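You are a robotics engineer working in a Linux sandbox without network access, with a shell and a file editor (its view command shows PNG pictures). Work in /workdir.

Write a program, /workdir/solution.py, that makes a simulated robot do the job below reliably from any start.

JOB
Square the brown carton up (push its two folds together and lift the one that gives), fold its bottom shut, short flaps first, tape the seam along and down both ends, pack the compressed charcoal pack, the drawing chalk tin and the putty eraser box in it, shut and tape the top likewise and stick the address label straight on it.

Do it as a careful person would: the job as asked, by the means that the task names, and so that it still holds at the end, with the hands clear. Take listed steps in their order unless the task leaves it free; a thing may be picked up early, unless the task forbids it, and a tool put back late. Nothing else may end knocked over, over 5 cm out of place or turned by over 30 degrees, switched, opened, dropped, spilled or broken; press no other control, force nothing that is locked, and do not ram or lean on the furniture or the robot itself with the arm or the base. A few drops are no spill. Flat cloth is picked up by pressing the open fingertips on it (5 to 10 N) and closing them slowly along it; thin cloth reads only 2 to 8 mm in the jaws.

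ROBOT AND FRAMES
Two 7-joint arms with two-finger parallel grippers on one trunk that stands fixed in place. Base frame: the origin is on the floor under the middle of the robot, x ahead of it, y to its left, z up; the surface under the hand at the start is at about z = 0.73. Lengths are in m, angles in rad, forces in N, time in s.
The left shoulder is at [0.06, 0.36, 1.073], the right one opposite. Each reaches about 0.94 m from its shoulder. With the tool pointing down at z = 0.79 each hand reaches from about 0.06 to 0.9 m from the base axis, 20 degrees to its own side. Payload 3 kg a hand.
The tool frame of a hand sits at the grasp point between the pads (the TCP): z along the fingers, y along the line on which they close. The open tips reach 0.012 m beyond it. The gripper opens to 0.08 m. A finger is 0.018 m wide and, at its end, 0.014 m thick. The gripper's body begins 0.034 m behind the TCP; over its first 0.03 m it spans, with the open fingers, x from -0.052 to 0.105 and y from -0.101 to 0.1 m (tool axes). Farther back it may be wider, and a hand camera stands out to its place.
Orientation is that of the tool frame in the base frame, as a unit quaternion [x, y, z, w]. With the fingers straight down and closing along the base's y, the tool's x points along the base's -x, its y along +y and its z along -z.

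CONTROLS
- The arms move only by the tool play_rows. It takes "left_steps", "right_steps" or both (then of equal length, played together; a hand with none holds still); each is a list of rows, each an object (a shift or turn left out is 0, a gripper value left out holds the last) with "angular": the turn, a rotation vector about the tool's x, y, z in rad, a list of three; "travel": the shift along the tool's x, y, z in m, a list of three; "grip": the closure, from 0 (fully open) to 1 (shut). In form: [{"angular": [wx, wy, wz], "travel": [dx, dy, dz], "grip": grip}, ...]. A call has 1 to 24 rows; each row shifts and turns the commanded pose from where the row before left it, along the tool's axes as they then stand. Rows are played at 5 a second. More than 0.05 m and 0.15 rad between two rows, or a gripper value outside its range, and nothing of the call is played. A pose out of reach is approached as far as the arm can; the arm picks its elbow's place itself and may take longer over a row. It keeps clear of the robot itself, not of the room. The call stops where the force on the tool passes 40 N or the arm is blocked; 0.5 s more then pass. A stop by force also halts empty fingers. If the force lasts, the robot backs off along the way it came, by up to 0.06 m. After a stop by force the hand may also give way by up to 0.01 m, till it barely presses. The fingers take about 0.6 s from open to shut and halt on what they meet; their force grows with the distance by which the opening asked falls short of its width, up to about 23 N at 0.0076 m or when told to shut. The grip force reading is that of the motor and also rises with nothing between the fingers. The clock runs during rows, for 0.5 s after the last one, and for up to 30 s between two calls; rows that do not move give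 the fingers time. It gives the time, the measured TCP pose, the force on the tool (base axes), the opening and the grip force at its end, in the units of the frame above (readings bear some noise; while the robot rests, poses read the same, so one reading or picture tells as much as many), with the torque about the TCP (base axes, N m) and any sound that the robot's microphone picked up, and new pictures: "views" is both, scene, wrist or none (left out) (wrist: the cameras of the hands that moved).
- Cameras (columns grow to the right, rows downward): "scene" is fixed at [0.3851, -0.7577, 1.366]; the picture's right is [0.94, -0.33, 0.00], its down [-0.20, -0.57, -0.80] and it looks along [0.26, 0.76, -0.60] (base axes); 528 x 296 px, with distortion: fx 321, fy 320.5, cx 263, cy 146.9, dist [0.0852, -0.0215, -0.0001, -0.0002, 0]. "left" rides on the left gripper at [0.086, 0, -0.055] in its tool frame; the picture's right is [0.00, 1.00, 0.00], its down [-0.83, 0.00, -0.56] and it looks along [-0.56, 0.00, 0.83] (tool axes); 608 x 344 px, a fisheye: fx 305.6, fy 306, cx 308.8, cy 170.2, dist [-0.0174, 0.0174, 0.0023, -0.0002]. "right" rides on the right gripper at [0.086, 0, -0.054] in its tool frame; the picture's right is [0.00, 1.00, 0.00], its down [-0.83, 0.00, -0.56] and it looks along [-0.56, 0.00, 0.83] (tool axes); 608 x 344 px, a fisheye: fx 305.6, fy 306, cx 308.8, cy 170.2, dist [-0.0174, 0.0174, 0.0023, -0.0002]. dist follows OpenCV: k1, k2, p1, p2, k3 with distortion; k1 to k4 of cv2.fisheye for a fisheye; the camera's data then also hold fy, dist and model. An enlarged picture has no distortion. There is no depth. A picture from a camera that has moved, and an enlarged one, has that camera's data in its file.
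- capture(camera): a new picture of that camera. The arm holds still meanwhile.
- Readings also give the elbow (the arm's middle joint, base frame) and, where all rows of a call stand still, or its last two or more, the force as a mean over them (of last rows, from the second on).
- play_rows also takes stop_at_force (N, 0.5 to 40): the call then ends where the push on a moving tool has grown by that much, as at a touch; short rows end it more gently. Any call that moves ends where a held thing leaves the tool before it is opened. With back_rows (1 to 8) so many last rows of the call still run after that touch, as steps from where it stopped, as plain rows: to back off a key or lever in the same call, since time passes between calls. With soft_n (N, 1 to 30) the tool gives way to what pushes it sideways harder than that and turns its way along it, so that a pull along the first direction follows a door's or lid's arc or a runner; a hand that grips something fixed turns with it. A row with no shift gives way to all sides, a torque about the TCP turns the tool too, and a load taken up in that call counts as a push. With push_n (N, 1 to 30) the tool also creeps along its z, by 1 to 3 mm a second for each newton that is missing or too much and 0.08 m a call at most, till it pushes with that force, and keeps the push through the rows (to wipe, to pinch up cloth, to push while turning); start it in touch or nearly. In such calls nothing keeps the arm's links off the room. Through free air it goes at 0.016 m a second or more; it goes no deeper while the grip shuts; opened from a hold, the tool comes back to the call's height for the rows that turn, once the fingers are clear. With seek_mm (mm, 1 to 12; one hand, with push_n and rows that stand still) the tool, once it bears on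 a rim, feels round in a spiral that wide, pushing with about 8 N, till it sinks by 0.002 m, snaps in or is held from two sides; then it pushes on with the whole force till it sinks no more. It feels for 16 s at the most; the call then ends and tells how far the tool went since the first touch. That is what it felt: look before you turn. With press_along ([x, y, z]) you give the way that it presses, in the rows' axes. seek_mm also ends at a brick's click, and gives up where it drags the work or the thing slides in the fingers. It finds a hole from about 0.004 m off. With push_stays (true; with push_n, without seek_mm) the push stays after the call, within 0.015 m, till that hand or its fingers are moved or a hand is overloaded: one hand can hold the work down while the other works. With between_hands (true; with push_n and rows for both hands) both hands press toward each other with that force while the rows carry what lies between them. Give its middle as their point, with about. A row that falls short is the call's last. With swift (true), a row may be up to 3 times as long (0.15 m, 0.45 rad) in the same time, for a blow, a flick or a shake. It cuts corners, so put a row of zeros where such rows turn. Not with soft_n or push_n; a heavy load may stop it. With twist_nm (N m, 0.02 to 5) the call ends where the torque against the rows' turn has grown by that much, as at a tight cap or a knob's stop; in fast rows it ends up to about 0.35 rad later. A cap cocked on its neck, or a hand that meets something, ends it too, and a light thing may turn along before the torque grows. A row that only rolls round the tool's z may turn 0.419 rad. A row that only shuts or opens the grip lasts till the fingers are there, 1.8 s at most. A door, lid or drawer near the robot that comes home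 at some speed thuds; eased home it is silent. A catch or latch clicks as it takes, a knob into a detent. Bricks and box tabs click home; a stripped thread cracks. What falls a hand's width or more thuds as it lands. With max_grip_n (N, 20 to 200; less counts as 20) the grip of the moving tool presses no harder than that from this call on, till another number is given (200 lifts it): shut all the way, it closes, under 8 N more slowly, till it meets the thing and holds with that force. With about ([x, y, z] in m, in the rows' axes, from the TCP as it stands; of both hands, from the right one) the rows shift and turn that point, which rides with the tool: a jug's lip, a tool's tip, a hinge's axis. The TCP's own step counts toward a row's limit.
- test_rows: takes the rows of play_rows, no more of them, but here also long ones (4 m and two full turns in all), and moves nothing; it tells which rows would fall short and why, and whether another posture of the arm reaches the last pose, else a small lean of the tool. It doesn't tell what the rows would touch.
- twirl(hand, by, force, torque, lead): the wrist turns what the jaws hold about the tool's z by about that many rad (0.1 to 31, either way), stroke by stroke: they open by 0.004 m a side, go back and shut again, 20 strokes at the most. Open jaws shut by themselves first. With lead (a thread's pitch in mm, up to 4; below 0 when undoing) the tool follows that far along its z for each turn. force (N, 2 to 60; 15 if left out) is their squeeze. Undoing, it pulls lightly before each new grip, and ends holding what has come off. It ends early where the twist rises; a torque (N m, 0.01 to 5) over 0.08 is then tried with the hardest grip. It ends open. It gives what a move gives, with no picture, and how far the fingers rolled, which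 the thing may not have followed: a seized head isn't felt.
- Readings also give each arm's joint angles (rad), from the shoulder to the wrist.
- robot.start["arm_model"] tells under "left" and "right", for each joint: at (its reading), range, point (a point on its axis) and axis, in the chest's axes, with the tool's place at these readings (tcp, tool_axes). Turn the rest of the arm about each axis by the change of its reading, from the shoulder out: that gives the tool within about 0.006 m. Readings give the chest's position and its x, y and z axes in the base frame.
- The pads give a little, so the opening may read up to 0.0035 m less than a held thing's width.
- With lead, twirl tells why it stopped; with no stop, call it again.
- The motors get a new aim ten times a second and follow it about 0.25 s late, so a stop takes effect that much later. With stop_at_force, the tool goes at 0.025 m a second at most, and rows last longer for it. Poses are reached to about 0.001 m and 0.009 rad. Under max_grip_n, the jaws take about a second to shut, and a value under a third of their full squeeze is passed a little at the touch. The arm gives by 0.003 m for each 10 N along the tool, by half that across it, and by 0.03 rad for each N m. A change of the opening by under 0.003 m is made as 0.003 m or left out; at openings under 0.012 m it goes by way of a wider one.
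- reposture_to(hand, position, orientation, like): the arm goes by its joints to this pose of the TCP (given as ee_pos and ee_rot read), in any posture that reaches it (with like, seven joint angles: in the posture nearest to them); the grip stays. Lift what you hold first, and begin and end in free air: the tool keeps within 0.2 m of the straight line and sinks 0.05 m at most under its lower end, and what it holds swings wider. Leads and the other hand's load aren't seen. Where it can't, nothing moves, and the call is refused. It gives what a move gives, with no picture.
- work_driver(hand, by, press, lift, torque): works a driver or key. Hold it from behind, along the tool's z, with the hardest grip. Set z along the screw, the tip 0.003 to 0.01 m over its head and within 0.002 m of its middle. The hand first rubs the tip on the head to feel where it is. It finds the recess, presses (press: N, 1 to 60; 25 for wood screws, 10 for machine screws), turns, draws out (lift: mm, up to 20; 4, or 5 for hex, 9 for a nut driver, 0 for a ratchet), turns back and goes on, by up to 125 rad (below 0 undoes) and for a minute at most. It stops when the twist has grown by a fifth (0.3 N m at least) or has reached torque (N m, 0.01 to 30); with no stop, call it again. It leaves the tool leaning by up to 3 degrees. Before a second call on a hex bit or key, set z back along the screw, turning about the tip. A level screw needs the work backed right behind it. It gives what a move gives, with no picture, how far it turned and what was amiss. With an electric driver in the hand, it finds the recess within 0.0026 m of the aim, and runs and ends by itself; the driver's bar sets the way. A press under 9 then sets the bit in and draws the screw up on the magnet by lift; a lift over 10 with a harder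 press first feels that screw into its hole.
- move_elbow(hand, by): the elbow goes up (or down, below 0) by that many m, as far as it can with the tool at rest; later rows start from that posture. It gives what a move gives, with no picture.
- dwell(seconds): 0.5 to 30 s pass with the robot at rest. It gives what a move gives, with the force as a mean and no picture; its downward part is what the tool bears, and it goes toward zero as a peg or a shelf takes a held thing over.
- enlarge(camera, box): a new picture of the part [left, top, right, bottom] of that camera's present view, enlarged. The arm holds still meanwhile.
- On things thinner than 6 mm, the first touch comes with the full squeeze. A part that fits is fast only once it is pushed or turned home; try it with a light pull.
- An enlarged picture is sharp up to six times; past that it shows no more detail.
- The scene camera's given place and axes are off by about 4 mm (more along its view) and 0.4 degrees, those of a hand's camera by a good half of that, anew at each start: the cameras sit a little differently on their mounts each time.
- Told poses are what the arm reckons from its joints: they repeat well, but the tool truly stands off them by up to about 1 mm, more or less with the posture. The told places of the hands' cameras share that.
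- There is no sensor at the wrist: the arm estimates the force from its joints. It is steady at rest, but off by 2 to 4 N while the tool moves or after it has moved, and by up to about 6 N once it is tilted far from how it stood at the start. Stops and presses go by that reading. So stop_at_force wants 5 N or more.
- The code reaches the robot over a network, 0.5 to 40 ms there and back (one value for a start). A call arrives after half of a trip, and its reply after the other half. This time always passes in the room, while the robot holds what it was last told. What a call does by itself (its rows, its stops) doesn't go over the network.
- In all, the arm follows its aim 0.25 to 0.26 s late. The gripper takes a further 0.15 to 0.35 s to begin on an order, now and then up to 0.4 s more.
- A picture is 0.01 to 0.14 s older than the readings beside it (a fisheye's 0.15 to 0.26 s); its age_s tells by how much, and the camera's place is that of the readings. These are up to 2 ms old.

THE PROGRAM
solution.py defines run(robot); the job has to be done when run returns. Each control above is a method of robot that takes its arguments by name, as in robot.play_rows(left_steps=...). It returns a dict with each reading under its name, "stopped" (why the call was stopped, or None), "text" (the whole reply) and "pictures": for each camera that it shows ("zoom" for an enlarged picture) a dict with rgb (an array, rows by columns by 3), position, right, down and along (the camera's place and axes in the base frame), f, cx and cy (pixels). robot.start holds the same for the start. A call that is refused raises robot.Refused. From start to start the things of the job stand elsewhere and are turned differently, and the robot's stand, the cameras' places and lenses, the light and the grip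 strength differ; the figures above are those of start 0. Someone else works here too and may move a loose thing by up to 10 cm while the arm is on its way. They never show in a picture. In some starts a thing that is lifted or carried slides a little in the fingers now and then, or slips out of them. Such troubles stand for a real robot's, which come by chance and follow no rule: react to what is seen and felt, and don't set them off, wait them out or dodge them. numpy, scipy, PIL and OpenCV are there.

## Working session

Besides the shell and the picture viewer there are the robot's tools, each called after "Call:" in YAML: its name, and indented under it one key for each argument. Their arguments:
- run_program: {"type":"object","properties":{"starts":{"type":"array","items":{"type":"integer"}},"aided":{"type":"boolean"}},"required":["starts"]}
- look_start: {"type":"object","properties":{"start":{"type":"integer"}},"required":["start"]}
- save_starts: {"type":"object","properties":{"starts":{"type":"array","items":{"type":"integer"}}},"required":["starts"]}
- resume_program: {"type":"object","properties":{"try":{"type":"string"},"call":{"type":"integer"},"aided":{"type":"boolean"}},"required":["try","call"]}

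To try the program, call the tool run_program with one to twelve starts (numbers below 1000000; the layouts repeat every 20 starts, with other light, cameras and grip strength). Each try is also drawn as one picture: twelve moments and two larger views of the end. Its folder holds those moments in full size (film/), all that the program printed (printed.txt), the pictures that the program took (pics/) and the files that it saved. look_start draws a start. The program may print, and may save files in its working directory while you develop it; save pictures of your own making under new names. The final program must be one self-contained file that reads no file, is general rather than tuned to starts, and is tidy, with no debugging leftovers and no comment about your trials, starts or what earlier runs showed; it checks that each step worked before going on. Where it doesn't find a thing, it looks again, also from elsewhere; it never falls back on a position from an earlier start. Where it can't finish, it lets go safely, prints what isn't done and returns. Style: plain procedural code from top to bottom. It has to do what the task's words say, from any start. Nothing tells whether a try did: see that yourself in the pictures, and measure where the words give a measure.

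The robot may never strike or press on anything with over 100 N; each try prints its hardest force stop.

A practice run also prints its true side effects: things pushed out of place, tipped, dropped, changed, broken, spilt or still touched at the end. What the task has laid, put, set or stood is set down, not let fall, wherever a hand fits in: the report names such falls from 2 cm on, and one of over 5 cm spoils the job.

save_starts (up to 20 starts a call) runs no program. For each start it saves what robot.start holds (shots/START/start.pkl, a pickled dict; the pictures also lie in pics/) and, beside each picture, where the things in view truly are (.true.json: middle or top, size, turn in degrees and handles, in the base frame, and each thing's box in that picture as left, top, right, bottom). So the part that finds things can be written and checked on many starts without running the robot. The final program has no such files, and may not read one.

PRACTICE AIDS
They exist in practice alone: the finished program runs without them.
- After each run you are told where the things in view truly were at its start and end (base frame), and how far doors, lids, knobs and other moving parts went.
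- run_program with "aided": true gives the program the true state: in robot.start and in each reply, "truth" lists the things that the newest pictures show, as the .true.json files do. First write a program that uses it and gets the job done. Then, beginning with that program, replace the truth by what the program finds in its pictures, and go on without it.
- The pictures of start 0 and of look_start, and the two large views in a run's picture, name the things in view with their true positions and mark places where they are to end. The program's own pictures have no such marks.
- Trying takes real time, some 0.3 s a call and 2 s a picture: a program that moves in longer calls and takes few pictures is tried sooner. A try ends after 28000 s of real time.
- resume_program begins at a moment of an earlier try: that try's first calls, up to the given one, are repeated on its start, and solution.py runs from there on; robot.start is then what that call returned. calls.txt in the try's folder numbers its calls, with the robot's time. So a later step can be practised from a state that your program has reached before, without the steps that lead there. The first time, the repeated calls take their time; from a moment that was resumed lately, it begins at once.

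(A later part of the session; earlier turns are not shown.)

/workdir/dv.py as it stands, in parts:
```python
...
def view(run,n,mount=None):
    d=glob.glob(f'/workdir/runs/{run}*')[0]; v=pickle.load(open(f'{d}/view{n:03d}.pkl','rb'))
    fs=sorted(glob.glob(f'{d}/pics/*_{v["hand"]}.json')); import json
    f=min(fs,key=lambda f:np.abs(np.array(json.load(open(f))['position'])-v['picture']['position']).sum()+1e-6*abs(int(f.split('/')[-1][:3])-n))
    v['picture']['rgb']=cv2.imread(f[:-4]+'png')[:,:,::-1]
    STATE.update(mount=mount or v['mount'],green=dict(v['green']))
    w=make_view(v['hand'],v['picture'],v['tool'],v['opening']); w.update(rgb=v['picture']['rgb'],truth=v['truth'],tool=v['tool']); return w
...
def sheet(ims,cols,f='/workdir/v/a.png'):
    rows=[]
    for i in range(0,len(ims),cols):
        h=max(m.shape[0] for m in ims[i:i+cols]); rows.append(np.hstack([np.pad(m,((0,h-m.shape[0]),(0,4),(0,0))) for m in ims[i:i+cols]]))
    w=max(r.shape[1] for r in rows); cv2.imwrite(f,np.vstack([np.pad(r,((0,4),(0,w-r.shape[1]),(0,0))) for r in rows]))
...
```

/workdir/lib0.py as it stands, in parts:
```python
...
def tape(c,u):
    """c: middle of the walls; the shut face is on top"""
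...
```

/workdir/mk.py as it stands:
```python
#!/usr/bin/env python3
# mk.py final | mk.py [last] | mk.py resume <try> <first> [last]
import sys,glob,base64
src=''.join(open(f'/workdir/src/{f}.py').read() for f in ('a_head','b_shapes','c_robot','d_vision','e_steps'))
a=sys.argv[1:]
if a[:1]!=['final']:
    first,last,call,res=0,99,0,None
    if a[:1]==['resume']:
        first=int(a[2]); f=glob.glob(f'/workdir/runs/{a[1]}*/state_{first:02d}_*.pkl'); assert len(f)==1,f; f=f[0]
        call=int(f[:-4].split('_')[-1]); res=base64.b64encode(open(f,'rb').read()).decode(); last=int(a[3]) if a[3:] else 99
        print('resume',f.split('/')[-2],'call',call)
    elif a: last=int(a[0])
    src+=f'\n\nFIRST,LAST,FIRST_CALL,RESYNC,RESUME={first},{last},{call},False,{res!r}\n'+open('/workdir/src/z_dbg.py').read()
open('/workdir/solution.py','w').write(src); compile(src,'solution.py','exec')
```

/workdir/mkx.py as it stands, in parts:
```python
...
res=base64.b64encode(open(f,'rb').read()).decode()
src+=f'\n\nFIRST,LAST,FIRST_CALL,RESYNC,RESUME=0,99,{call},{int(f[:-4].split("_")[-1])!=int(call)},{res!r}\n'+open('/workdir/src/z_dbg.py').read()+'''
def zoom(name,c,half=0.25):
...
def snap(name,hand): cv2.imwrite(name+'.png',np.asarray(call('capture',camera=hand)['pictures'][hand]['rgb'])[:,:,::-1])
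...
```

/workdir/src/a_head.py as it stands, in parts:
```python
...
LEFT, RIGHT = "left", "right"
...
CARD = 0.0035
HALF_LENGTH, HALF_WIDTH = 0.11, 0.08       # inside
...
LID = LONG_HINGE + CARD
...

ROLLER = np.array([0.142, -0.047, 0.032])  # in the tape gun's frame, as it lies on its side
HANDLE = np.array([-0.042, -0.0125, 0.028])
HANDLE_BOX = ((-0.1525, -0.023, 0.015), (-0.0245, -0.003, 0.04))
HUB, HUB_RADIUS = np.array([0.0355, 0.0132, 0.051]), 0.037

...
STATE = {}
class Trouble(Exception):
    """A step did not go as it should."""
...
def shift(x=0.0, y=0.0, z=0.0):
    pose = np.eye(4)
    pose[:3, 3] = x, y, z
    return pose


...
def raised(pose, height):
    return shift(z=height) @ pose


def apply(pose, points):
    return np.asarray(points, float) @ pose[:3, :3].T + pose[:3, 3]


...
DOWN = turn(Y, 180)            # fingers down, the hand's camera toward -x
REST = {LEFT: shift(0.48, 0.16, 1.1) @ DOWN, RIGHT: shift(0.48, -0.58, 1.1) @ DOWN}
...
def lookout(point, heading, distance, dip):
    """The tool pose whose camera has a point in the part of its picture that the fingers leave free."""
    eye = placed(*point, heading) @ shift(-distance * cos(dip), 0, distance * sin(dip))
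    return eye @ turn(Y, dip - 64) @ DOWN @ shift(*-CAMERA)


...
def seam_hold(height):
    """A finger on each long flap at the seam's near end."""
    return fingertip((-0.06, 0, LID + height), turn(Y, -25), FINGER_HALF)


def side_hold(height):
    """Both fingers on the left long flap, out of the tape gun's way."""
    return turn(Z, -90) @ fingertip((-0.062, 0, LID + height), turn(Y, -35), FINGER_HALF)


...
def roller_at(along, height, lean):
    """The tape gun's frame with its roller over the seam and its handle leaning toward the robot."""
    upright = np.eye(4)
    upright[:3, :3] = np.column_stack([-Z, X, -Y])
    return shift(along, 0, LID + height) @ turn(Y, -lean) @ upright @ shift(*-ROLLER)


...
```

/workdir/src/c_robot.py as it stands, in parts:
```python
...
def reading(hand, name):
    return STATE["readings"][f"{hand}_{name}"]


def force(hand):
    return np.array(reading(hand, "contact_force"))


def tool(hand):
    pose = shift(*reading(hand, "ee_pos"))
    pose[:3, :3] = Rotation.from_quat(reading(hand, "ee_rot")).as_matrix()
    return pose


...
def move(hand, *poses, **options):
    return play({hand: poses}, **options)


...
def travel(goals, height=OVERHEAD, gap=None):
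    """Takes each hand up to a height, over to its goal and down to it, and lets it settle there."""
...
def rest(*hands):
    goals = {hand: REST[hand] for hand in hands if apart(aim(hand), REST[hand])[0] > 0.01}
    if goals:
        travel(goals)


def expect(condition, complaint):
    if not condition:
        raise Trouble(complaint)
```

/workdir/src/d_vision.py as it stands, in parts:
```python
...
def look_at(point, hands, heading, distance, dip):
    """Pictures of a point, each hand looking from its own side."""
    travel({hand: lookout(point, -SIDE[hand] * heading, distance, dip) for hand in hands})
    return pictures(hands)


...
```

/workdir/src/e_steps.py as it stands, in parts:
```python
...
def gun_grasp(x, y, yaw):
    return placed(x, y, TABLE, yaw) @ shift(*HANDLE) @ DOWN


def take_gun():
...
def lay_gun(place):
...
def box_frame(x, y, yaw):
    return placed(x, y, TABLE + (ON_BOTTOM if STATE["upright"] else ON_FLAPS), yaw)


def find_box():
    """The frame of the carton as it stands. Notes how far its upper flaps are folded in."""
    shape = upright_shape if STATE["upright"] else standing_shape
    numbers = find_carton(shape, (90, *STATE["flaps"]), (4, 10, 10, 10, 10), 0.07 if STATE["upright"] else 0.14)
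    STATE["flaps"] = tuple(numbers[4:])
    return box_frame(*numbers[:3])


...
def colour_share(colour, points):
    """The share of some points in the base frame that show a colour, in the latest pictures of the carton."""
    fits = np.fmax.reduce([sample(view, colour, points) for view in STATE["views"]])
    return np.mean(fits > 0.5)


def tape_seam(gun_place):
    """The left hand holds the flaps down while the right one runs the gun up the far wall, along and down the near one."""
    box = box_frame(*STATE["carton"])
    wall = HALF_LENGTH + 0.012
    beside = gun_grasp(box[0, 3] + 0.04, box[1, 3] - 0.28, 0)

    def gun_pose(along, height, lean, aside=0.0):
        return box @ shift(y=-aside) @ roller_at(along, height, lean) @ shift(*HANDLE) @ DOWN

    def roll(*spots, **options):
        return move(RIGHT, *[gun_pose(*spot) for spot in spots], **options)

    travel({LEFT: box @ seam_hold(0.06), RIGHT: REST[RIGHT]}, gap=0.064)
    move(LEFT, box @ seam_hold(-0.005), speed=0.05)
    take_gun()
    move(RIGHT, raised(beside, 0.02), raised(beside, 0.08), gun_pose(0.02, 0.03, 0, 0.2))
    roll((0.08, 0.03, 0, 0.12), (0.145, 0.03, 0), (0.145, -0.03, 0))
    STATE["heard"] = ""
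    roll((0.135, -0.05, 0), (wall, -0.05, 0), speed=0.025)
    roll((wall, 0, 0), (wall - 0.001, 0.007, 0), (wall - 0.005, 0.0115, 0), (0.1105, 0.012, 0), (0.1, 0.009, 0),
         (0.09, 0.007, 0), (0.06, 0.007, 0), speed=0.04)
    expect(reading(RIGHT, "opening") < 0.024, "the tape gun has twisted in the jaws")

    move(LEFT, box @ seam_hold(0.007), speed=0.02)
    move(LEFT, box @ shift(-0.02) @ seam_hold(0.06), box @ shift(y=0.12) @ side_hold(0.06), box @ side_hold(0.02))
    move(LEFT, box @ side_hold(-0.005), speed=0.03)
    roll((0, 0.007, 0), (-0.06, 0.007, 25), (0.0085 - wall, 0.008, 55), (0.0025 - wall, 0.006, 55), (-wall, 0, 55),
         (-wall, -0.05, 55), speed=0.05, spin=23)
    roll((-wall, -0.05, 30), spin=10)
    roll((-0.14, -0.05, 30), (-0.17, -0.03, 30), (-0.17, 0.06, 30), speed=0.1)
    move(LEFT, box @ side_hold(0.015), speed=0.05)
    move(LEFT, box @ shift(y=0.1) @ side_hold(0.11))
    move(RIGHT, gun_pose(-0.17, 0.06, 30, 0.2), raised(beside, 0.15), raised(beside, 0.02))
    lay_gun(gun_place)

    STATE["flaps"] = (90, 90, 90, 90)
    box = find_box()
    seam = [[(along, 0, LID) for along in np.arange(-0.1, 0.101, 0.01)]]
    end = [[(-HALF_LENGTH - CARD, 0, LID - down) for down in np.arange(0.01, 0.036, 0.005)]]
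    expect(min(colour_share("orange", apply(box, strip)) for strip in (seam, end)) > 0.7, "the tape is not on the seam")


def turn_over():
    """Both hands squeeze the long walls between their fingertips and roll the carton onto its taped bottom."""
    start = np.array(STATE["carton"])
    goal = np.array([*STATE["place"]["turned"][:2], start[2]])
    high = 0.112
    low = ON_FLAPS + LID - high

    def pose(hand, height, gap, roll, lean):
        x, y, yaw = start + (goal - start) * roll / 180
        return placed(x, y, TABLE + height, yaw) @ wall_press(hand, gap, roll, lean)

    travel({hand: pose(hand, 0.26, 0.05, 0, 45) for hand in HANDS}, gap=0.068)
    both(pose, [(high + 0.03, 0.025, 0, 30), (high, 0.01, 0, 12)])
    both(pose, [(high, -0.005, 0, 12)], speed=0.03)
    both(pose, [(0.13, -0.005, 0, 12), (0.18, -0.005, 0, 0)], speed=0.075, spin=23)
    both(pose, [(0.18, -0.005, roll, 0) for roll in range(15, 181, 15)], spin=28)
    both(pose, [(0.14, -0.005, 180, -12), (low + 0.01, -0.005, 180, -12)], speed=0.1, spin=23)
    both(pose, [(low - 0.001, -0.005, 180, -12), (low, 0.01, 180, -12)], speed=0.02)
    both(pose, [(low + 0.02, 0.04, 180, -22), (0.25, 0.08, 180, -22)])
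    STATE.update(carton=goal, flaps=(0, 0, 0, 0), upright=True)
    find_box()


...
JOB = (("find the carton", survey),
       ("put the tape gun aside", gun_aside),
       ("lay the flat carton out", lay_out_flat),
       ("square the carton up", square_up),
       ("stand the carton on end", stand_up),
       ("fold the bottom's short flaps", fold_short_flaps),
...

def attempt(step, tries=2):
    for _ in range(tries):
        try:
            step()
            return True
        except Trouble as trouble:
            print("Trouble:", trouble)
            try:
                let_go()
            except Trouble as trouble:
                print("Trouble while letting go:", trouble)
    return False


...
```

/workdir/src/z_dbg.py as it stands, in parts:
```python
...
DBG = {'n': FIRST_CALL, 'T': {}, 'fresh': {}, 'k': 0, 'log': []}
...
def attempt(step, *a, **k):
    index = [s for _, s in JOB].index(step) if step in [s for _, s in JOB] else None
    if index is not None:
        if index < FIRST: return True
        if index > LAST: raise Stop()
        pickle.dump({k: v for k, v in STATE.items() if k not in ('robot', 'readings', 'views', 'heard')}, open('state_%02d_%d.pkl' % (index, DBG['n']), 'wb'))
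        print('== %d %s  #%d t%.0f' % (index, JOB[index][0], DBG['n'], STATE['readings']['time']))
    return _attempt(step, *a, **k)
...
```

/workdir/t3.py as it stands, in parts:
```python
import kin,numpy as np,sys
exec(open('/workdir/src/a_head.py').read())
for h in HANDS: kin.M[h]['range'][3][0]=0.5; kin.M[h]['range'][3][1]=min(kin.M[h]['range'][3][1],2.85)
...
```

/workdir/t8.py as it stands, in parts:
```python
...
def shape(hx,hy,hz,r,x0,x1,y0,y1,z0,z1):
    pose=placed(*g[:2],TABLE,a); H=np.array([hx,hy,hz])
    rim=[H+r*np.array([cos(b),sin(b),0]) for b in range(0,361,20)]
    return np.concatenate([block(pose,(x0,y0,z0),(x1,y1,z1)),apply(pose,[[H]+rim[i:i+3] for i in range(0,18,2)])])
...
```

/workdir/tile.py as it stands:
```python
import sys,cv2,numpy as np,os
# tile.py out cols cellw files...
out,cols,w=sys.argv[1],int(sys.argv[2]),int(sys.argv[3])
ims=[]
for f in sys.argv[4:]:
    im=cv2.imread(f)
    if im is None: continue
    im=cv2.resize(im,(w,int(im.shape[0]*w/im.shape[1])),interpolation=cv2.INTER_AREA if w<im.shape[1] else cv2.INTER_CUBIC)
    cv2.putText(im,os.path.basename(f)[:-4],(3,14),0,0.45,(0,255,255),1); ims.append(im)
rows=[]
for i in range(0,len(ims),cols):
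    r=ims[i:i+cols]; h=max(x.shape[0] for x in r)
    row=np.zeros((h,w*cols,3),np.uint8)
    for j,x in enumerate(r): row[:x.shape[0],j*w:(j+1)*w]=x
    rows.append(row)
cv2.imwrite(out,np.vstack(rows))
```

View /workdir/v/a.png

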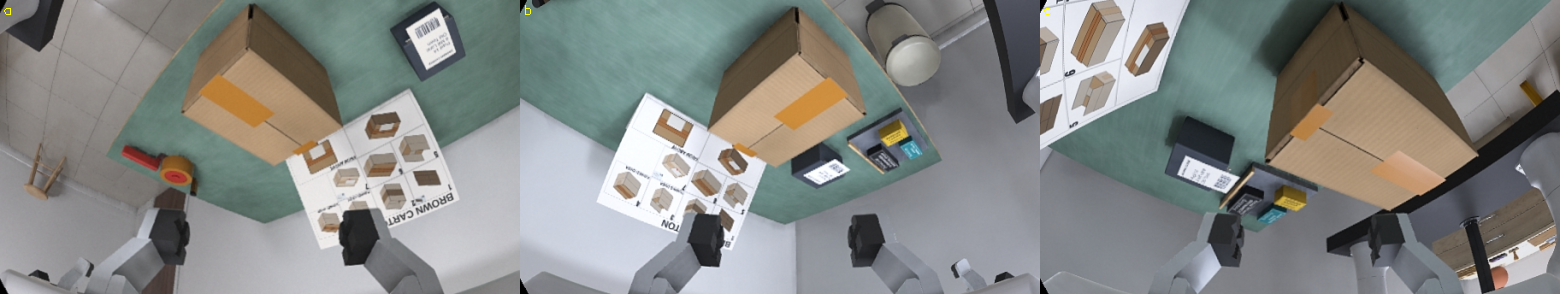

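```bash
cd /workdir
python3 - <<'EOF'
p='src/e_steps.py'; s=open(p).read()
a=s.index('def tape_seam(gun_place):'); b=s.index('def turn_over():')
s=s[:a]+'''def gun_pose(along, height, lean, aside=0.0):
    return box_frame(*STATE["carton"]) @ shift(y=-aside) @ roller_at(along, height, lean) @ STATE["gun grip"]


def roll(*spots, **options):
    move(RIGHT, *[gun_pose(*spot) for spot in spots], **options)
    expect(reading(RIGHT, "opening") < 0.0245, "the tape gun has twisted in the jaws")


def press_on_wall(along, height, lean):
    """Brings the roller against an end wall till the arm gives by a set amount. Tells where it is aimed then."""
    for _ in range(2):
        roll(*[(along, height, lean)] * 2, speed=0.03)
        roller = apply(np.linalg.inv(box_frame(*STATE["carton"])) @ tool(RIGHT) @ np.linalg.inv(STATE["gun grip"]), ROLLER)
        along = roller[0] - np.sign(along) * 0.0048
    roll((along, height, lean), speed=0.03)
    return along


def press_on_lid(along):
    """Lowers the roller till it presses. That tells where along its handle the gun is held."""
    idle = force(RIGHT)[2]
    for height in np.arange(0.012, -0.003, -0.0015):
        roll(*[(along, height, 0)] * 2)
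        if force(RIGHT)[2] - idle > 6:
            STATE["gun grip"] = shift(0.009 - height) @ STATE["gun grip"]
            return
    raise Trouble("the roller does not meet the carton")


def cut_tape(along, height):
    """Tilts the gun back till its blade parts the tape."""
    STATE["heard"] = ""
    for lean in (46, 41, 37, 33, 29):
        roll((along - 0.003, height, lean), spin=12)
        if "snap" in STATE["heard"]:
            break
    roll((-0.14, height, lean), (-0.17, -0.03, 30), (-0.17, 0.06, 30), speed=0.1)


def tape_seam(gun_place):
    """The left hand holds the flaps down while the right one runs the gun up the far wall, along and down the near one."""
    box = box_frame(*STATE["carton"])
    beside = gun_grasp(box[0, 3] + 0.04, box[1, 3] - 0.28, 0)
    travel({LEFT: box @ seam_hold(0.06), RIGHT: REST[RIGHT]}, gap=0.064)
    move(LEFT, box @ seam_hold(-0.007), speed=0.05)
    take_gun()
    STATE["gun grip"] = shift(*HANDLE) @ DOWN
    move(RIGHT, raised(beside, 0.02), raised(beside, 0.08), gun_pose(0.02, 0.03, 0, 0.2))
    roll((0.08, 0.03, 0, 0.12), (0.145, 0.03, 0), (0.145, -0.03, 0), (0.135, -TAPE_END, 0))
    wall = press_on_wall(0.12, -TAPE_END, 0)
    roll((wall, 0.003, 0), (0.116, 0.012, 0), (0.108, 0.015, 0), (0.103, 0.015, 0), (0.103, 0.015, 0), speed=0.04)
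    press_on_lid(0.103)
    roll((0.06, 0.009, 0), speed=0.04)

    move(LEFT, box @ seam_hold(0.007), speed=0.02)
    move(LEFT, box @ shift(-0.02) @ seam_hold(0.06), box @ shift(y=0.12) @ side_hold(0.06), box @ side_hold(0.02))
    move(LEFT, box @ side_hold(-0.008), speed=0.03)
    roll((0, 0.009, 0), (-0.06, 0.007, 25), (-0.106, 0.005, 55), (-0.121, 0.005, 55), (-0.127, -0.001, 55),
         (-0.127, -0.009, 55), speed=0.05, spin=23)
    wall = press_on_wall(-0.121, -0.009, 55)
    roll((wall, -TAPE_END, 55), speed=0.04)
    cut_tape(wall, -TAPE_END)
    move(LEFT, box @ side_hold(0.015), speed=0.05)
    move(LEFT, box @ shift(y=0.1) @ side_hold(0.11))
    move(RIGHT, gun_pose(-0.17, 0.06, 30, 0.2), raised(beside, 0.15), raised(beside, 0.02))
    lay_gun(gun_place)

    STATE["flaps"] = (90, 90, 90, 90)
    box = find_box()
    seam = [[(along, 0, LID) for along in np.arange(-0.1, 0.101, 0.01)]]
    end = [[(-HALF_LENGTH - CARD, 0, LID - down) for down in np.arange(0.02, 0.046, 0.005)]]
    print("SHARES", [colour_share("orange", apply(box, strip)) for strip in (seam, end)])
    rest(LEFT); look_at(apply(box,(0.11,0,0.03)),[RIGHT],125,0.26,50); rest(RIGHT)
    # expect(min(colour_share("orange", apply(box, strip)) for strip in (seam, end)) > 0.7, "the tape is not on the seam")


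'''+s[b:]
open(p,'w').write(s)
p='src/a_head.py'; s=open(p).read()
s=s.replace('''HUB, HUB_RADIUS =''','''TAPE_END = 0.055               # how far the tape runs down each end
HUB, HUB_RADIUS =''').replace('ROLLER = np.array([0.142,','ROLLER = np.array([0.1405,')
open(p,'w').write(s)
EOF
sed -i 's/def attempt(step, tries=2)/def attempt(step, tries=1)/' src/e_steps.py
python3 mk.py resume 063_start14 7
```

```text
resume 063_start14 call 96
```

Call:
resume_program:
  try: "063_start14"
  call: 96
  aided: true

```text
start 14: the program ran to its end; ended at 495 s after 157 calls; force stops 0; side effects: none; picture: runs/066_start14/film.png
truly, at the start (base frame, m): brown carton middle [0.643, -0.105, 0.732], turned -90.0 degrees; compressed charcoal pack middle [0.626, 0.267, 0.76], turned -90.0 degrees; brown carton inside top [0.603, -0.105, 0.813], turned -90.0 degrees; drawing chalk tin middle [0.536, 0.282, 0.759], turned -90.0 degrees; putty eraser box middle [0.546, 0.167, 0.765], turned 0.0 degrees; address label middle [0.76, 0.14, 0.805], turned -90.0 degrees; order board middle [0.581, 0.237, 0.746], turned -90.0 degrees; brown carton front bottom flap middle [0.557, -0.105, 0.732], turned to 0.0 degrees (shut 90.0, open 0.0); brown carton left bottom flap middle [0.561, -0.075, 0.738], turned to 0.0 degrees (shut 90.0, open 0.0); brown carton left wall middle [0.643, -0.075, 0.738], turned to 2.0 degrees (shut 90.0, open 0.0); brown carton back bottom flap middle [0.557, -0.265, 0.741], turned to 0.0 degrees (shut 90.0, open 0.0); brown carton back wall middle [0.643, -0.265, 0.741], turned to 178.0 degrees (shut 90.0, open 0.0); brown carton right bottom flap middle [0.561, -0.295, 0.735], turned to -0.0 degrees (shut 90.0, open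 0.0); brown carton right wall middle [0.643, -0.295, 0.735], turned to 2.0 degrees (shut 90.0, open 0.0); brown carton left top flap middle [0.725, -0.075, 0.738], turned to 0.0 degrees (shut 90.0, open 0.0); brown carton front top flap middle [0.729, -0.105, 0.732], turned to 0.0 degrees (shut 90.0, open 0.0)
truly, at the end (base frame, m): brown carton middle [0.544, -0.195, 0.777], turned 148.0 degrees; compressed charcoal pack middle [0.59, -0.122, 0.746], turned -122.0 degrees; drawing chalk tin middle [0.59, -0.121, 0.768], turned -122.0 degrees; putty eraser box middle [0.59, -0.12, 0.796], turned 58.0 degrees; address label middle [0.76, 0.14, 0.805], turned -90.0 degrees; brown carton right top flap middle [0.494, -0.067, 0.86], turned to 1.2 degrees (shut 90.0, open 0.0); brown carton back top flap middle [0.648, -0.031, 0.85], turned to -48.4 degrees (shut 90.0, open 0.0); order board middle [0.581, 0.237, 0.746], turned -90.0 degrees; brown carton right wall middle [0.493, -0.066, 0.777], turned to 89.9 degrees (shut 90.0, open 0.0); red tape gun middle [0.66, -0.655, 0.759], turned 1.0 degrees; brown carton back wall middle [0.631, -0.057, 0.777], turned to 90.1 degrees (shut 90.0, open 0.0); brown carton front top flap middle [0.53, -0.217, 0.855], turned to -38.8 degrees (shut 90.0, open 0.0); brown carton right bottom flap middle [0.527, -0.088, 0.735], turned to 89.7 degrees (shut 90.0, open 0.0)
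truly, parts that move: brown carton front bottom flap turns from 90 (shut) to 0 (open) degrees: 0 at the start, 0 to 90.3 on the way, 90 at the end; brown carton left bottom flap turns from 90 (shut) to 0 (open) degrees: 0 at the start, 0 to 90 on the way, 89.7 at the end; brown carton left wall turns from 90 (shut) to 0 (open) degrees: 2 at the start, 2 to 90 on the way, 89.9 at the end; brown carton back bottom flap turns from 90 (shut) to 0 (open) degrees: 0 at the start, 0 to 90.3 on the way, 90 at the end; brown carton back wall turns from 90 (shut) to 0 (open) degrees: 178 at the start, 90 to 178 on the way, 90.1 at the end; brown carton right bottom flap turns from 90 (shut) to 0 (open) degrees: -0 at the start, -0 to 90.5 on the way, 89.7 at the end; brown carton right wall turns from 90 (shut) to 0 (open) degrees: 2 at the start, 2 to 89.9 on the way, 89.9 at the end; brown carton left top flap turns from 90 (shut) to 0 (open) degrees: 0 at the start, 0 to 1.6 on the way, 1.3 at the end
== 7 tape the bottom  #96 t192
  fit 100 red gun_ q1.00 (0.665 -0.657 0.4) err 3.4 1.3 0.4 
   #110 roll:890 heard: rip
   #113 roll:890 heard: rip
   #115 roll:890 heard: rip
   #119 roll:890 heard: rip, rip, rip
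   #120 roll:890 heard: rip
   #126 roll:890 heard: snap
  fit 136 brown stan q0.93 (0.626 -0.169 0.7) [ 90  96 104  96  90] err -0.4 0.1 -0.3 bbf=90 fbf=90 lbf=90 lw=90 rbf=90
SHARES [np.float64(1.0), np.float64(0.0)]
== 8 turn the carton over  #141 t282
  fit 153 brown upri q0.95 (0.620 -0.220 0.7) [90  1  3  1  0] err -0.6 -0.6 -0.3 bbf=90 fbf=90 lw=90 rbf=90
== 9 open the top  #154 t313
  fit 156 brown upri q0.95 (0.620 -0.220 0.7) [90  2  3  1  0] err -0.7 -0.5 -0.3 bbf=90 fbf=90 lw=90 rbf=90
  fit 165 brown upri q0.90 (0.591 -0.160 -40.1) [90  1  3  0  1] err -0.4 0.8 -0.1 bbf=90 fbf=90 lbf=90 lw=90 rbf=90
  fit 173 brown upri q0.92 (0.590 -0.160 -39.9) [ 90 -48 -48   0   1] err -0.2 0.5 0.1 bbf=90 btf=-49 fbf=90 ftf=-49 lw=90 rbf=90
== 10 pack the charcoal pack  #174 t354
  fit 177 print  q0.90 (0.625 0.266 89.9) err -1.2 -0.8 -0.1 
  fit 179 print  q1.00 (0.626 0.265 90.1) err 0.1 -1.7 0.1 
  fit 190 print  q1.00 (0.593 -0.158 50.3) err -1.0 -0.9 0.3 
== 11 pack the chalk tin  #190 t384
  fit 192 teal  q0.00 (0.595 0.245 90.0) err 59.0 -37.0 0.0 
  fit 192 teal  q0.98 (0.536 0.281 89.8) err -0.5 -1.3 -0.2 
  fit 194 teal  q1.00 (0.536 0.281 90.1) err -0.1 -1.1 0.1 
  fit 205 teal  q1.00 (0.592 -0.158 49.8) err -1.0 -2.0 -0.2 
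== 12 pack the eraser box  #205 t412
  fit 207 yellow  q0.00 (0.595 0.245 90.0) err 49.0 78.0 -90.0 
  fit 207 yellow  q1.00 (0.546 0.166 0.5) err -0.2 -0.6 0.5 
  fit 209 yellow  q1.00 (0.545 0.167 0.8) err -0.8 0.0 0.8 
  fit 220 yellow  q0.71 (0.594 -0.159 50.0) err 1.1 -3.3 -0.0 
== 15 tape the top  #220 t436
  fit 224 red gun_ q1.00 (0.667 -0.658 0.6) 
Trouble: the roller does not meet the carton
Not done: tape the top; stick the label on
end #253 t495 cpu 4
```

```bash
cd /workdir && python3 - <<'EOF'
p='src/z_dbg.py'; s=open(p).read()
s=s.replace('''    index = [s for _, s in JOB].index(step) if step in [s for _, s in JOB] else None
''','''    index = DBG['step'] = DBG.get('step', -1) + 1
''')
open(p,'w').write(s)
EOF
sed -n '24,32p' runs/066_start14/log.txt | cut -c1-130;  python3 - <<'EOF'
exec(open('/workdir/dv.py').read())
vs=[view('066_start14',n) for n in (136,137,140,153,154)]
ims=[cv2.resize(np.ascontiguousarray(v['rgb'][:200,180:440,::-1]),None,fx=1.9,fy=1.9,interpolation=cv2.INTER_CUBIC) for v in vs]
sheet(ims,3)
EOF
```

```text
120 t243 play roll:890<tape_seam:943 | R[0.3697, -0.1678, 1.0289] F[-3.0, -0.4, -1.2] o0.0220 | bbf=90 fbf=90 lbf=90 lw=90 rbf=90 
121 t244 play roll:890<press_on_wall:897 | R[0.3742, -0.1676, 1.0289] F[-6.1, 1.4, -1.6] o0.0220 | bbf=90 fbf=90 lbf=90 lw=90 rbf=
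122 t245 play roll:890<press_on_wall:897 | R[0.3742, -0.1676, 1.0289] F[-5.6, 1.5, -1.8] o0.0220 | bbf=90 fbf=90 lbf=90 lw=90 rbf=
123 t245 play roll:890<press_on_wall:900 | R[0.3742, -0.1676, 1.0289] F[-5.6, 1.4, -1.8] o0.0220 | bbf=90 fbf=90 lbf=90 lw=90 rbf=
124 t247 play roll:890<tape_seam:946 | R[0.3743, -0.167, 0.9829] F[-6.3, 0.3, -1.9] o0.0220 | bbf=90 fbf=90 lbf=90 lw=90 rbf=90 c[
125 t248 play roll:890<cut_tape:919 | R[0.3946, -0.1678, 1.0012] F[-3.7, 1.5, -3.5] o0.0220 | bbf=90 fbf=90 lbf=90 lw=90 rbf=90 c[
126 t250 play roll:890<cut_tape:919 | R[0.4077, -0.1673, 1.0094] F[-5.5, 0.0, -0.9] o0.0220 | bbf=90 fbf=90 lbf=90 lw=90 rbf=90 c[
127 t252 play roll:890<cut_tape:922 | R[0.3943, -0.1678, 1.1397] F[-2.6, 0.1, -1.8] o0.0220 | bbf=90 fbf=90 lbf=90 lw=90 rbf=90 c[
128 t253 play tape_seam:948<<module>:74 | L[0.6245, -0.1083, 0.9363] F[1.9, 0.0, 0.3] o0.0640 | bbf=90 fbf=90 lbf=90 lw=90 rbf=90 
```

View /workdir/v/a.png

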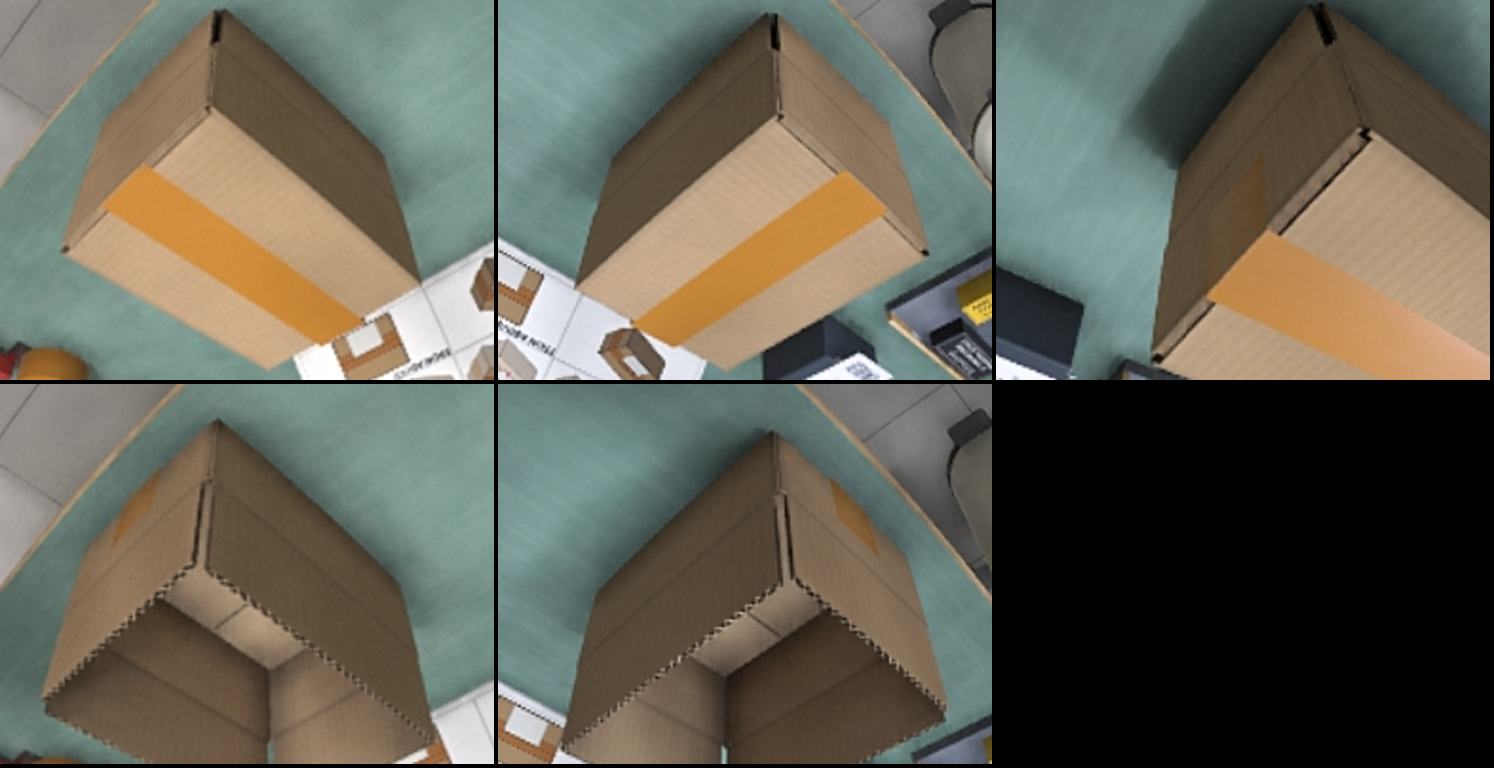

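```bash
cd /workdir && cat runs/041_start14/printed.txt | cut -c1-120 | sed 's/btf.*rbf=[0-9]*//' | tail -42;  python3 - <<'EOF'
import cv2,numpy as np
a=cv2.imread('/workdir/runs/054_start14/d.png'); b=cv2.imread('/workdir/runs/046_start14/s.png'); c=cv2.imread('/workdir/runs/054_start14/b.png')
print(a.shape,b.shape)
h,w=a.shape[:2]
A=cv2.resize(a[int(h*.6):,int(w*.1):int(w*.4)],None,fx=3,fy=3,interpolation=cv2.INTER_CUBIC)
h,w=b.shape[:2]
B=cv2.resize(b[int(h*.45):int(h*.85),int(w*.28):int(w*.58)],(A.shape[1],A.shape[0]),interpolation=cv2.INTER_CUBIC)
cv2.imwrite('/workdir/v/a.png',np.hstack([A,B]))
EOF
```

```text
TEXT ['heard: rip']
  ST  t=162 bbf=90 fbf=90 lbf=90 lw=89 rbf=90 ([0.615, -0.262, 0.856], 0.0, 90)
[ 1.2 -1.3 10.7] [-0.5 -0.2  4.5]
  ST left off t=163 bbf=90 fbf=90 lbf=90 lw=89 rbf=90 ([0.615, -0.261, 0.856], 0.0, 90)
[ 1.5 -1.2  1.9] [-0.7 -0.1  5. ]
  ST  t=167 bbf=90 fbf=90 lbf=90 lw=89 rbf=90 ([0.615, -0.261, 0.856], 0.0, 90)
  ST side t=169 bbf=90 fbf=90 lbf=90 lw=89 ([0.615, -0.262, 0.856], 0.0, 90)
[-1.6  1.2 17.3] [1.  0.6 5.3]
TEXT ['heard: rip, rip']
  ST (0, 0.007, 0) t=171 bbf=90 fbf=90 lbf=90 lw=89 ([0.615, -0.262, 0.856], 0.0, 90)
[-1.5  1.1 17.2] [-1.8  1.7  4.6]
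TEXT ['heard: rip, rip']
  ST (0.06, 0.007, 25) t=174 bbf=90 fbf=90 lbf=90 lw=89 ([0.615, -0.262, 0.856], 0.0, 90)
[-0.8  0.5 16.7] [-2.3  1.   4.5]
TEXT ['heard: rip']
  ST (0.1135, 0.008, 55) t=178 bbf=90 fbf=90 ftf=2 lbf=90 lw=89 ([0.615, -0.262, 0.856], 0.0, 90)
[-2.   0.9 18. ] [-0.9  1.1 -3.2]
  ST (0.1195, 0.006, 55) t=179 bbf=90 fbf=90 ftf=2 lbf=90 lw=89 ([0.615, -0.262, 0.856], 0.0, 90)
[-1.2  0.5 17.3] [-2.4  0.5 -0.8]
  ST (0.122, 0, 55) t=180 bbf=90 fbf=90 ftf=2 lbf=90 lw=89 ([0.615, -0.262, 0.856], 0.0, 90)
[-1.6  0.4 17.8] [-2.4  1.  -1.2]
TEXT ['heard: rip']
  ST (0.122, -0.025, 55) t=181 bbf=90 fbf=90 ftf=2 lbf=90 lw=89 ([0.615, -0.262, 0.856], 0.0, 90)
[-1.2  0.6 17.3] [-5.5  0.8 -1.4]
  ST (0.122, -0.05, 55) t=182 bbf=90 fbf=90 ftf=2 lbf=90 lw=89 ([0.615, -0.262, 0.856], 0.0, 90)
[-1.5  0.4 17.9] [-6.4  1.8  0.4]
  ST (0.122, -0.05, 45) t=183 bbf=90 fbf=90 lbf=90 lw=89 rbf=90 ([0.615, -0.262, 0.856], 0.0, 90)
[-0.5  0.4 17. ] [-5.   1.1 -2.4]
TEXT ['heard: snap']
  ST (0.122, -0.05, 38) t=184 bbf=90 fbf=90 lbf=90 lw=89 rbf=90 ([0.616, -0.262, 0.856], 0.0, 90)
[ 0.5 -0.5 17.2] [-7.7  1.4  1.1]
  ST (0.122, -0.05, 30) t=186 bbf=90 fbf=90 lbf=90 lw=89 rbf=90 ([0.617, -0.262, 0.856], 0.0, 90)
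[ 1.4 -0.3 17.4] [-7.5  0.7 -0.5]
  ST (0.14, -0.05, 30) t=186 bbf=90 fbf=90 lbf=90 lw=89 rbf=90 ([0.617, -0.262, 0.856], 0.0, 90)
[ 1.8  0.  17. ] [-1.7  0.1 -1.6]
  ST (0.17, -0.02, 30) t=188 bbf=90 fbf=90 lbf=90 lw=89 rbf=90 ([0.617, -0.262, 0.856], 0.0, 90)
[ 1.5  0.5 17.2] [-1.1  0.3 -2.7]
  ST  t=193 bbf=90  ([0.616, -0.254, 0.856], 0.0, 90)
(296, 528, 3) (296, 528, 3)
```

View /workdir/v/a.png

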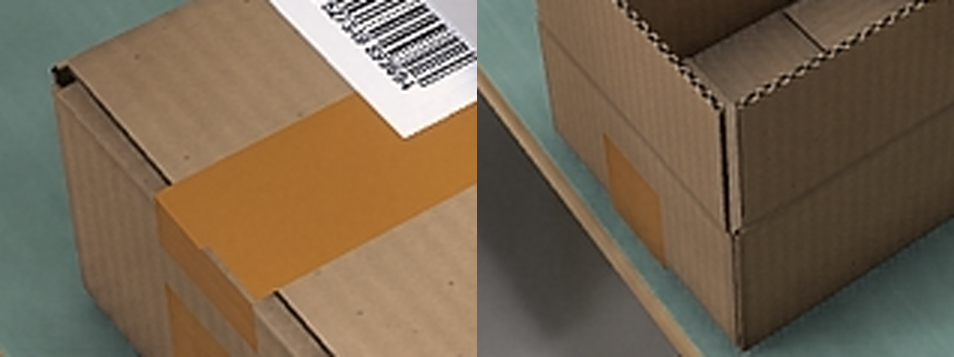

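```bash
cd /workdir && cat > x.py <<'EOF'
def experiment():
    box = box_frame(*STATE["carton"])
    STATE['gun grip']=np.linalg.inv(box@roller_at(-0.127,-0.009,55))@tool(RIGHT)
    def tell(s):
        r=apply(np.linalg.inv(box)@tool(RIGHT)@np.linalg.inv(STATE['gun grip']),ROLLER)-(0,0,LID)
        print(np.round(s,4),(1000*(r-(s[0],0,s[1]))).round(1)[::2],'F',force(RIGHT)[::2],'M',reading(RIGHT,'moment')[1])
    for s in ((-0.123,-0.009,55),(-0.121,-0.009,55),(-0.119,-0.009,55),(-0.119,-0.02,55),(-0.119,-0.03,55),(-0.119,-0.04,55),(-0.119,-0.05,55),(-0.119,-0.06,55),(-0.119,-0.07,55)):
        roll(s,s,speed=0.03); tell(s)
    roll((-0.15,-0.07,55))
    move(LEFT, box @ side_hold(0.015), speed=0.05)
    move(LEFT, box @ shift(y=0.1) @ side_hold(0.11))
    P=lookout(apply(box,(-0.113,0,0.01)),-62,0.25,25); move(LEFT,raised(P,0.1),P); snap('a',LEFT)
    move(LEFT,raised(P,0.1), box @ shift(y=0.1) @ side_hold(0.11), box @ side_hold(0.015)); move(LEFT, box @ side_hold(-0.008), speed=0.03)
    roll((-0.124,-0.07,55)); cut_tape(-0.121,-0.07)
    move(LEFT, box @ side_hold(0.015), speed=0.05)
    move(LEFT, box @ shift(y=0.1) @ side_hold(0.11))
    move(LEFT,raised(P,0.1),P); snap('b',LEFT)
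EOF
python3 mkx.py 066_start14 7 120 x.py
```

```text
(no output)
```

Call:
resume_program:
  try: "066_start14"
  call: 120

```text
start 14: the program ran to its end; ended at 275 s after 27 calls; force stops 0; side effects: parcel gun is still touched; picture: runs/067_start14/film.png
truly, at the start (base frame, m): brown carton middle [0.643, -0.105, 0.732], turned -90.0 degrees; compressed charcoal pack middle [0.626, 0.267, 0.76], turned -90.0 degrees; brown carton inside top [0.603, -0.105, 0.813], turned -90.0 degrees; drawing chalk tin middle [0.536, 0.282, 0.759], turned -90.0 degrees; putty eraser box middle [0.546, 0.167, 0.765], turned 0.0 degrees; address label middle [0.76, 0.14, 0.805], turned -90.0 degrees; order board middle [0.581, 0.237, 0.746], turned -90.0 degrees; brown carton front bottom flap middle [0.557, -0.105, 0.732], turned to 0.0 degrees (shut 90.0, open 0.0); brown carton left bottom flap middle [0.561, -0.075, 0.738], turned to 0.0 degrees (shut 90.0, open 0.0); brown carton left wall middle [0.643, -0.075, 0.738], turned to 2.0 degrees (shut 90.0, open 0.0); brown carton back bottom flap middle [0.557, -0.265, 0.741], turned to 0.0 degrees (shut 90.0, open 0.0); brown carton back wall middle [0.643, -0.265, 0.741], turned to 178.0 degrees (shut 90.0, open 0.0); brown carton right bottom flap middle [0.561, -0.295, 0.735], turned to -0.0 degrees (shut 90.0, open 0.0); brown carton right wall middle [0.643, -0.295, 0.735], turned to 2.0 degrees (shut 90.0, open 0.0); brown carton left top flap middle [0.725, -0.075, 0.738], turned to 0.0 degrees (shut 90.0, open 0.0); brown carton front top flap middle [0.729, -0.105, 0.732], turned to 0.0 degrees (shut 90.0, open 0.0)
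truly, at the end (base frame, m): brown carton middle [0.63, -0.25, 0.856], turned 1.0 degrees; brown carton inside top [0.629, -0.168, 0.896], turned 1.0 degrees; address label middle [0.76, 0.14, 0.805], turned -90.0 degrees; red tape gun middle [0.427, -0.168, 1.114], turned 0.0 degrees; brown carton left bottom flap middle [0.558, -0.169, 0.898], turned to 90.0 degrees (shut 90.0, open 0.0); brown carton left wall middle [0.517, -0.17, 0.856], turned to 89.9 degrees (shut 90.0, open 0.0); brown carton back bottom flap middle [0.628, -0.127, 0.902], turned to 90.3 degrees (shut 90.0, open 0.0); brown carton back wall middle [0.627, -0.086, 0.856], turned to 90.1 degrees (shut 90.0, open 0.0); brown carton left top flap middle [0.517, -0.17, 0.774], turned to -0.0 degrees (shut 90.0, open 0.0); brown carton front bottom flap middle [0.629, -0.209, 0.902], turned to 90.2 degrees (shut 90.0, open 0.0); brown carton back top flap middle [0.627, -0.087, 0.77], turned to 1.4 degrees (shut 90.0, open 0.0); brown carton right bottom flap middle [0.7, -0.167, 0.898], turned to 90.5 degrees (shut 90.0, open 0.0); brown carton front top flap middle [0.63, -0.25, 0.77], turned to 0.3 degrees (shut 90.0, open 0.0); label feeder middle [0.786, 0.14, 0.767], turned -90.0 degrees
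truly, parts that move: brown carton front bottom flap turns from 90 (shut) to 0 (open) degrees: 0 at the start, 0 to 90.3 on the way, 90.2 at the end; brown carton left bottom flap turns from 90 (shut) to 0 (open) degrees: 0 at the start, 0 to 90 on the way, 90 at the end; brown carton left wall turns from 90 (shut) to 0 (open) degrees: 2 at the start, 2 to 90 on the way, 89.9 at the end; brown carton back bottom flap turns from 90 (shut) to 0 (open) degrees: 0 at the start, 0 to 90.3 on the way, 90.3 at the end; brown carton back wall turns from 90 (shut) to 0 (open) degrees: 178 at the start, 90 to 178 on the way, 90.1 at the end; brown carton right bottom flap turns from 90 (shut) to 0 (open) degrees: -0 at the start, -0 to 90.5 on the way, 90.5 at the end; brown carton right wall turns from 90 (shut) to 0 (open) degrees: 2 at the start, 2 to 2 on the way, 2 at the end; brown carton left top flap turns from 90 (shut) to 0 (open) degrees: 0 at the start, 0 to 0 on the way, -0 at the end
[-0.123 -0.009 55.   ] [-0.7  0.6] F [-5.4 -1.1] M 0.63
   #122 roll:890 heard: rip
[-0.121 -0.009 55.   ] [-2.2 -0.4] F [-7.3 -0.7] M 0.76
[-0.119 -0.009 55.   ] [-2.8 -0.6] F [-8.9 -1.1] M 0.94
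   #124 roll:890 heard: rip
[-0.119 -0.02  55.   ] [-2.4 -0.4] F [-7.8 -1.6] M 0.85
[-0.119 -0.03  55.   ] [-2.4 -0.9] F [-7.8 -0.3] M 0.98
   #126 roll:890 heard: rip
[-0.119 -0.04  55.   ] [-2.4 -0.4] F [-6.3 -1.4] M 0.83
[-0.119 -0.05  55.   ] [-2.2 -1. ] F [-7.7 -0.3] M 0.83
[-0.119 -0.06  55.   ] [-2. -1.] F [-8.5  0.7] M 0.87
[-0.119 -0.07  55.   ] [-1.9 -1. ] F [-7.8 -1.3] M 0.94
   #143 roll:890 heard: snap
end #147 t275 cpu 1
```

```bash
cd /workdir && python3 tile.py v/a.png 2 608 runs/067_start14/[a-c].png
```

```text
(no output)
```

View /workdir/v/a.png

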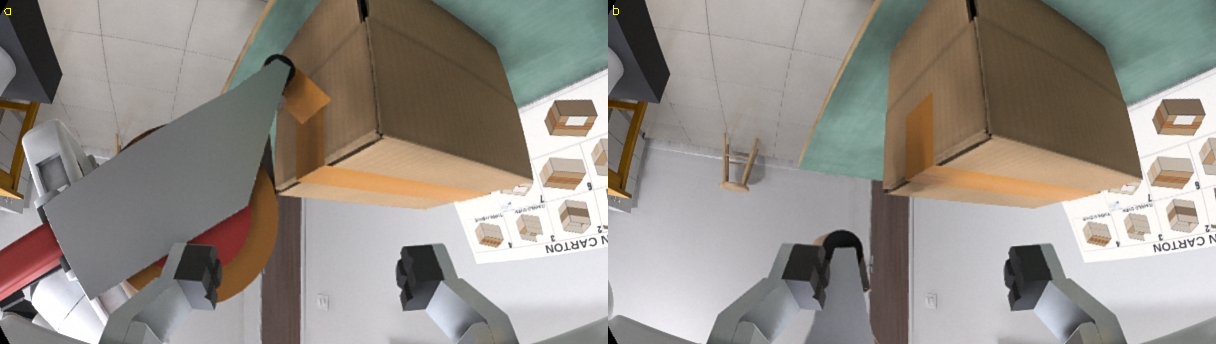

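```bash
cd /workdir
python3 - <<'EOF'
p='src/e_steps.py'; s=open(p).read()
a=s.index('def press_on_wall('); b=s.index('def press_on_lid')
s=s[:a]+'''def press_on_wall(end, height, lean):
    """Brings the roller against an end wall till it presses. Tells where it is aimed then."""
    idle = reading(RIGHT, "moment")[1]
    lever = (roller_at(0, 0, lean) @ shift(*HANDLE))[2, 3] - LID
    for along in end * np.arange(0.118, 0.111, -0.002):
        roll(*[(along, height, lean)] * 2, speed=0.03)
        print("PRESS", along, round(end * (idle - reading(RIGHT, "moment")[1]) / lever, 1), reading(RIGHT, "opening"), reading(RIGHT, "grasp_force"))
        if end * (idle - reading(RIGHT, "moment")[1]) / lever > 4:
            break
    return along


'''+s[b:]
s=s.replace('''(0.135, -TAPE_END, 0))
    wall = press_on_wall(0.12, -TAPE_END, 0)''','''*[(0.135, -TAPE_END, 0)] * 2)
    wall = press_on_wall(1, -TAPE_END, 0)''')
s=s.replace('''    roll((0, 0.009, 0), (-0.06, 0.007, 25), (-0.106, 0.005, 55), (-0.121, 0.005, 55), (-0.127, -0.001, 55),
         (-0.127, -0.009, 55), speed=0.05, spin=23)
    wall = press_on_wall(-0.121, -0.009, 55)
    roll((wall, -TAPE_END, 55), speed=0.04)
    cut_tape(wall, -TAPE_END)''','''    roll((0, 0.009, 0), (-0.06, 0.007, 25), (-0.106, 0.004, 62), (-0.121, 0.004, 62), (-0.128, -0.001, 62),
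         *[(-0.129, -0.009, 62)] * 2, speed=0.05, spin=23)
    wall = press_on_wall(-1, -0.009, 62)
    roll((wall, -TAPE_END, 62), speed=0.04)
    cut_tape(wall, -TAPE_END)''')
s=s.replace('''    for lean in (46, 41, 37, 33, 29):
        roll((along - 0.003, height, lean), spin=12)''','''    for lean in (46, 41, 37, 33, 29):
        roll((along - 0.005, height, lean), spin=15)''')
s=s.replace('side_hold(-0.008)','side_hold(-0.009)')
open(p,'w').write(s)
EOF
sed -i 's/^TAPE_END = 0.055 /TAPE_END = 0.065 /' src/a_head.py
python3 mk.py resume 063_start14 7
```

```text
resume 063_start14 call 96
```

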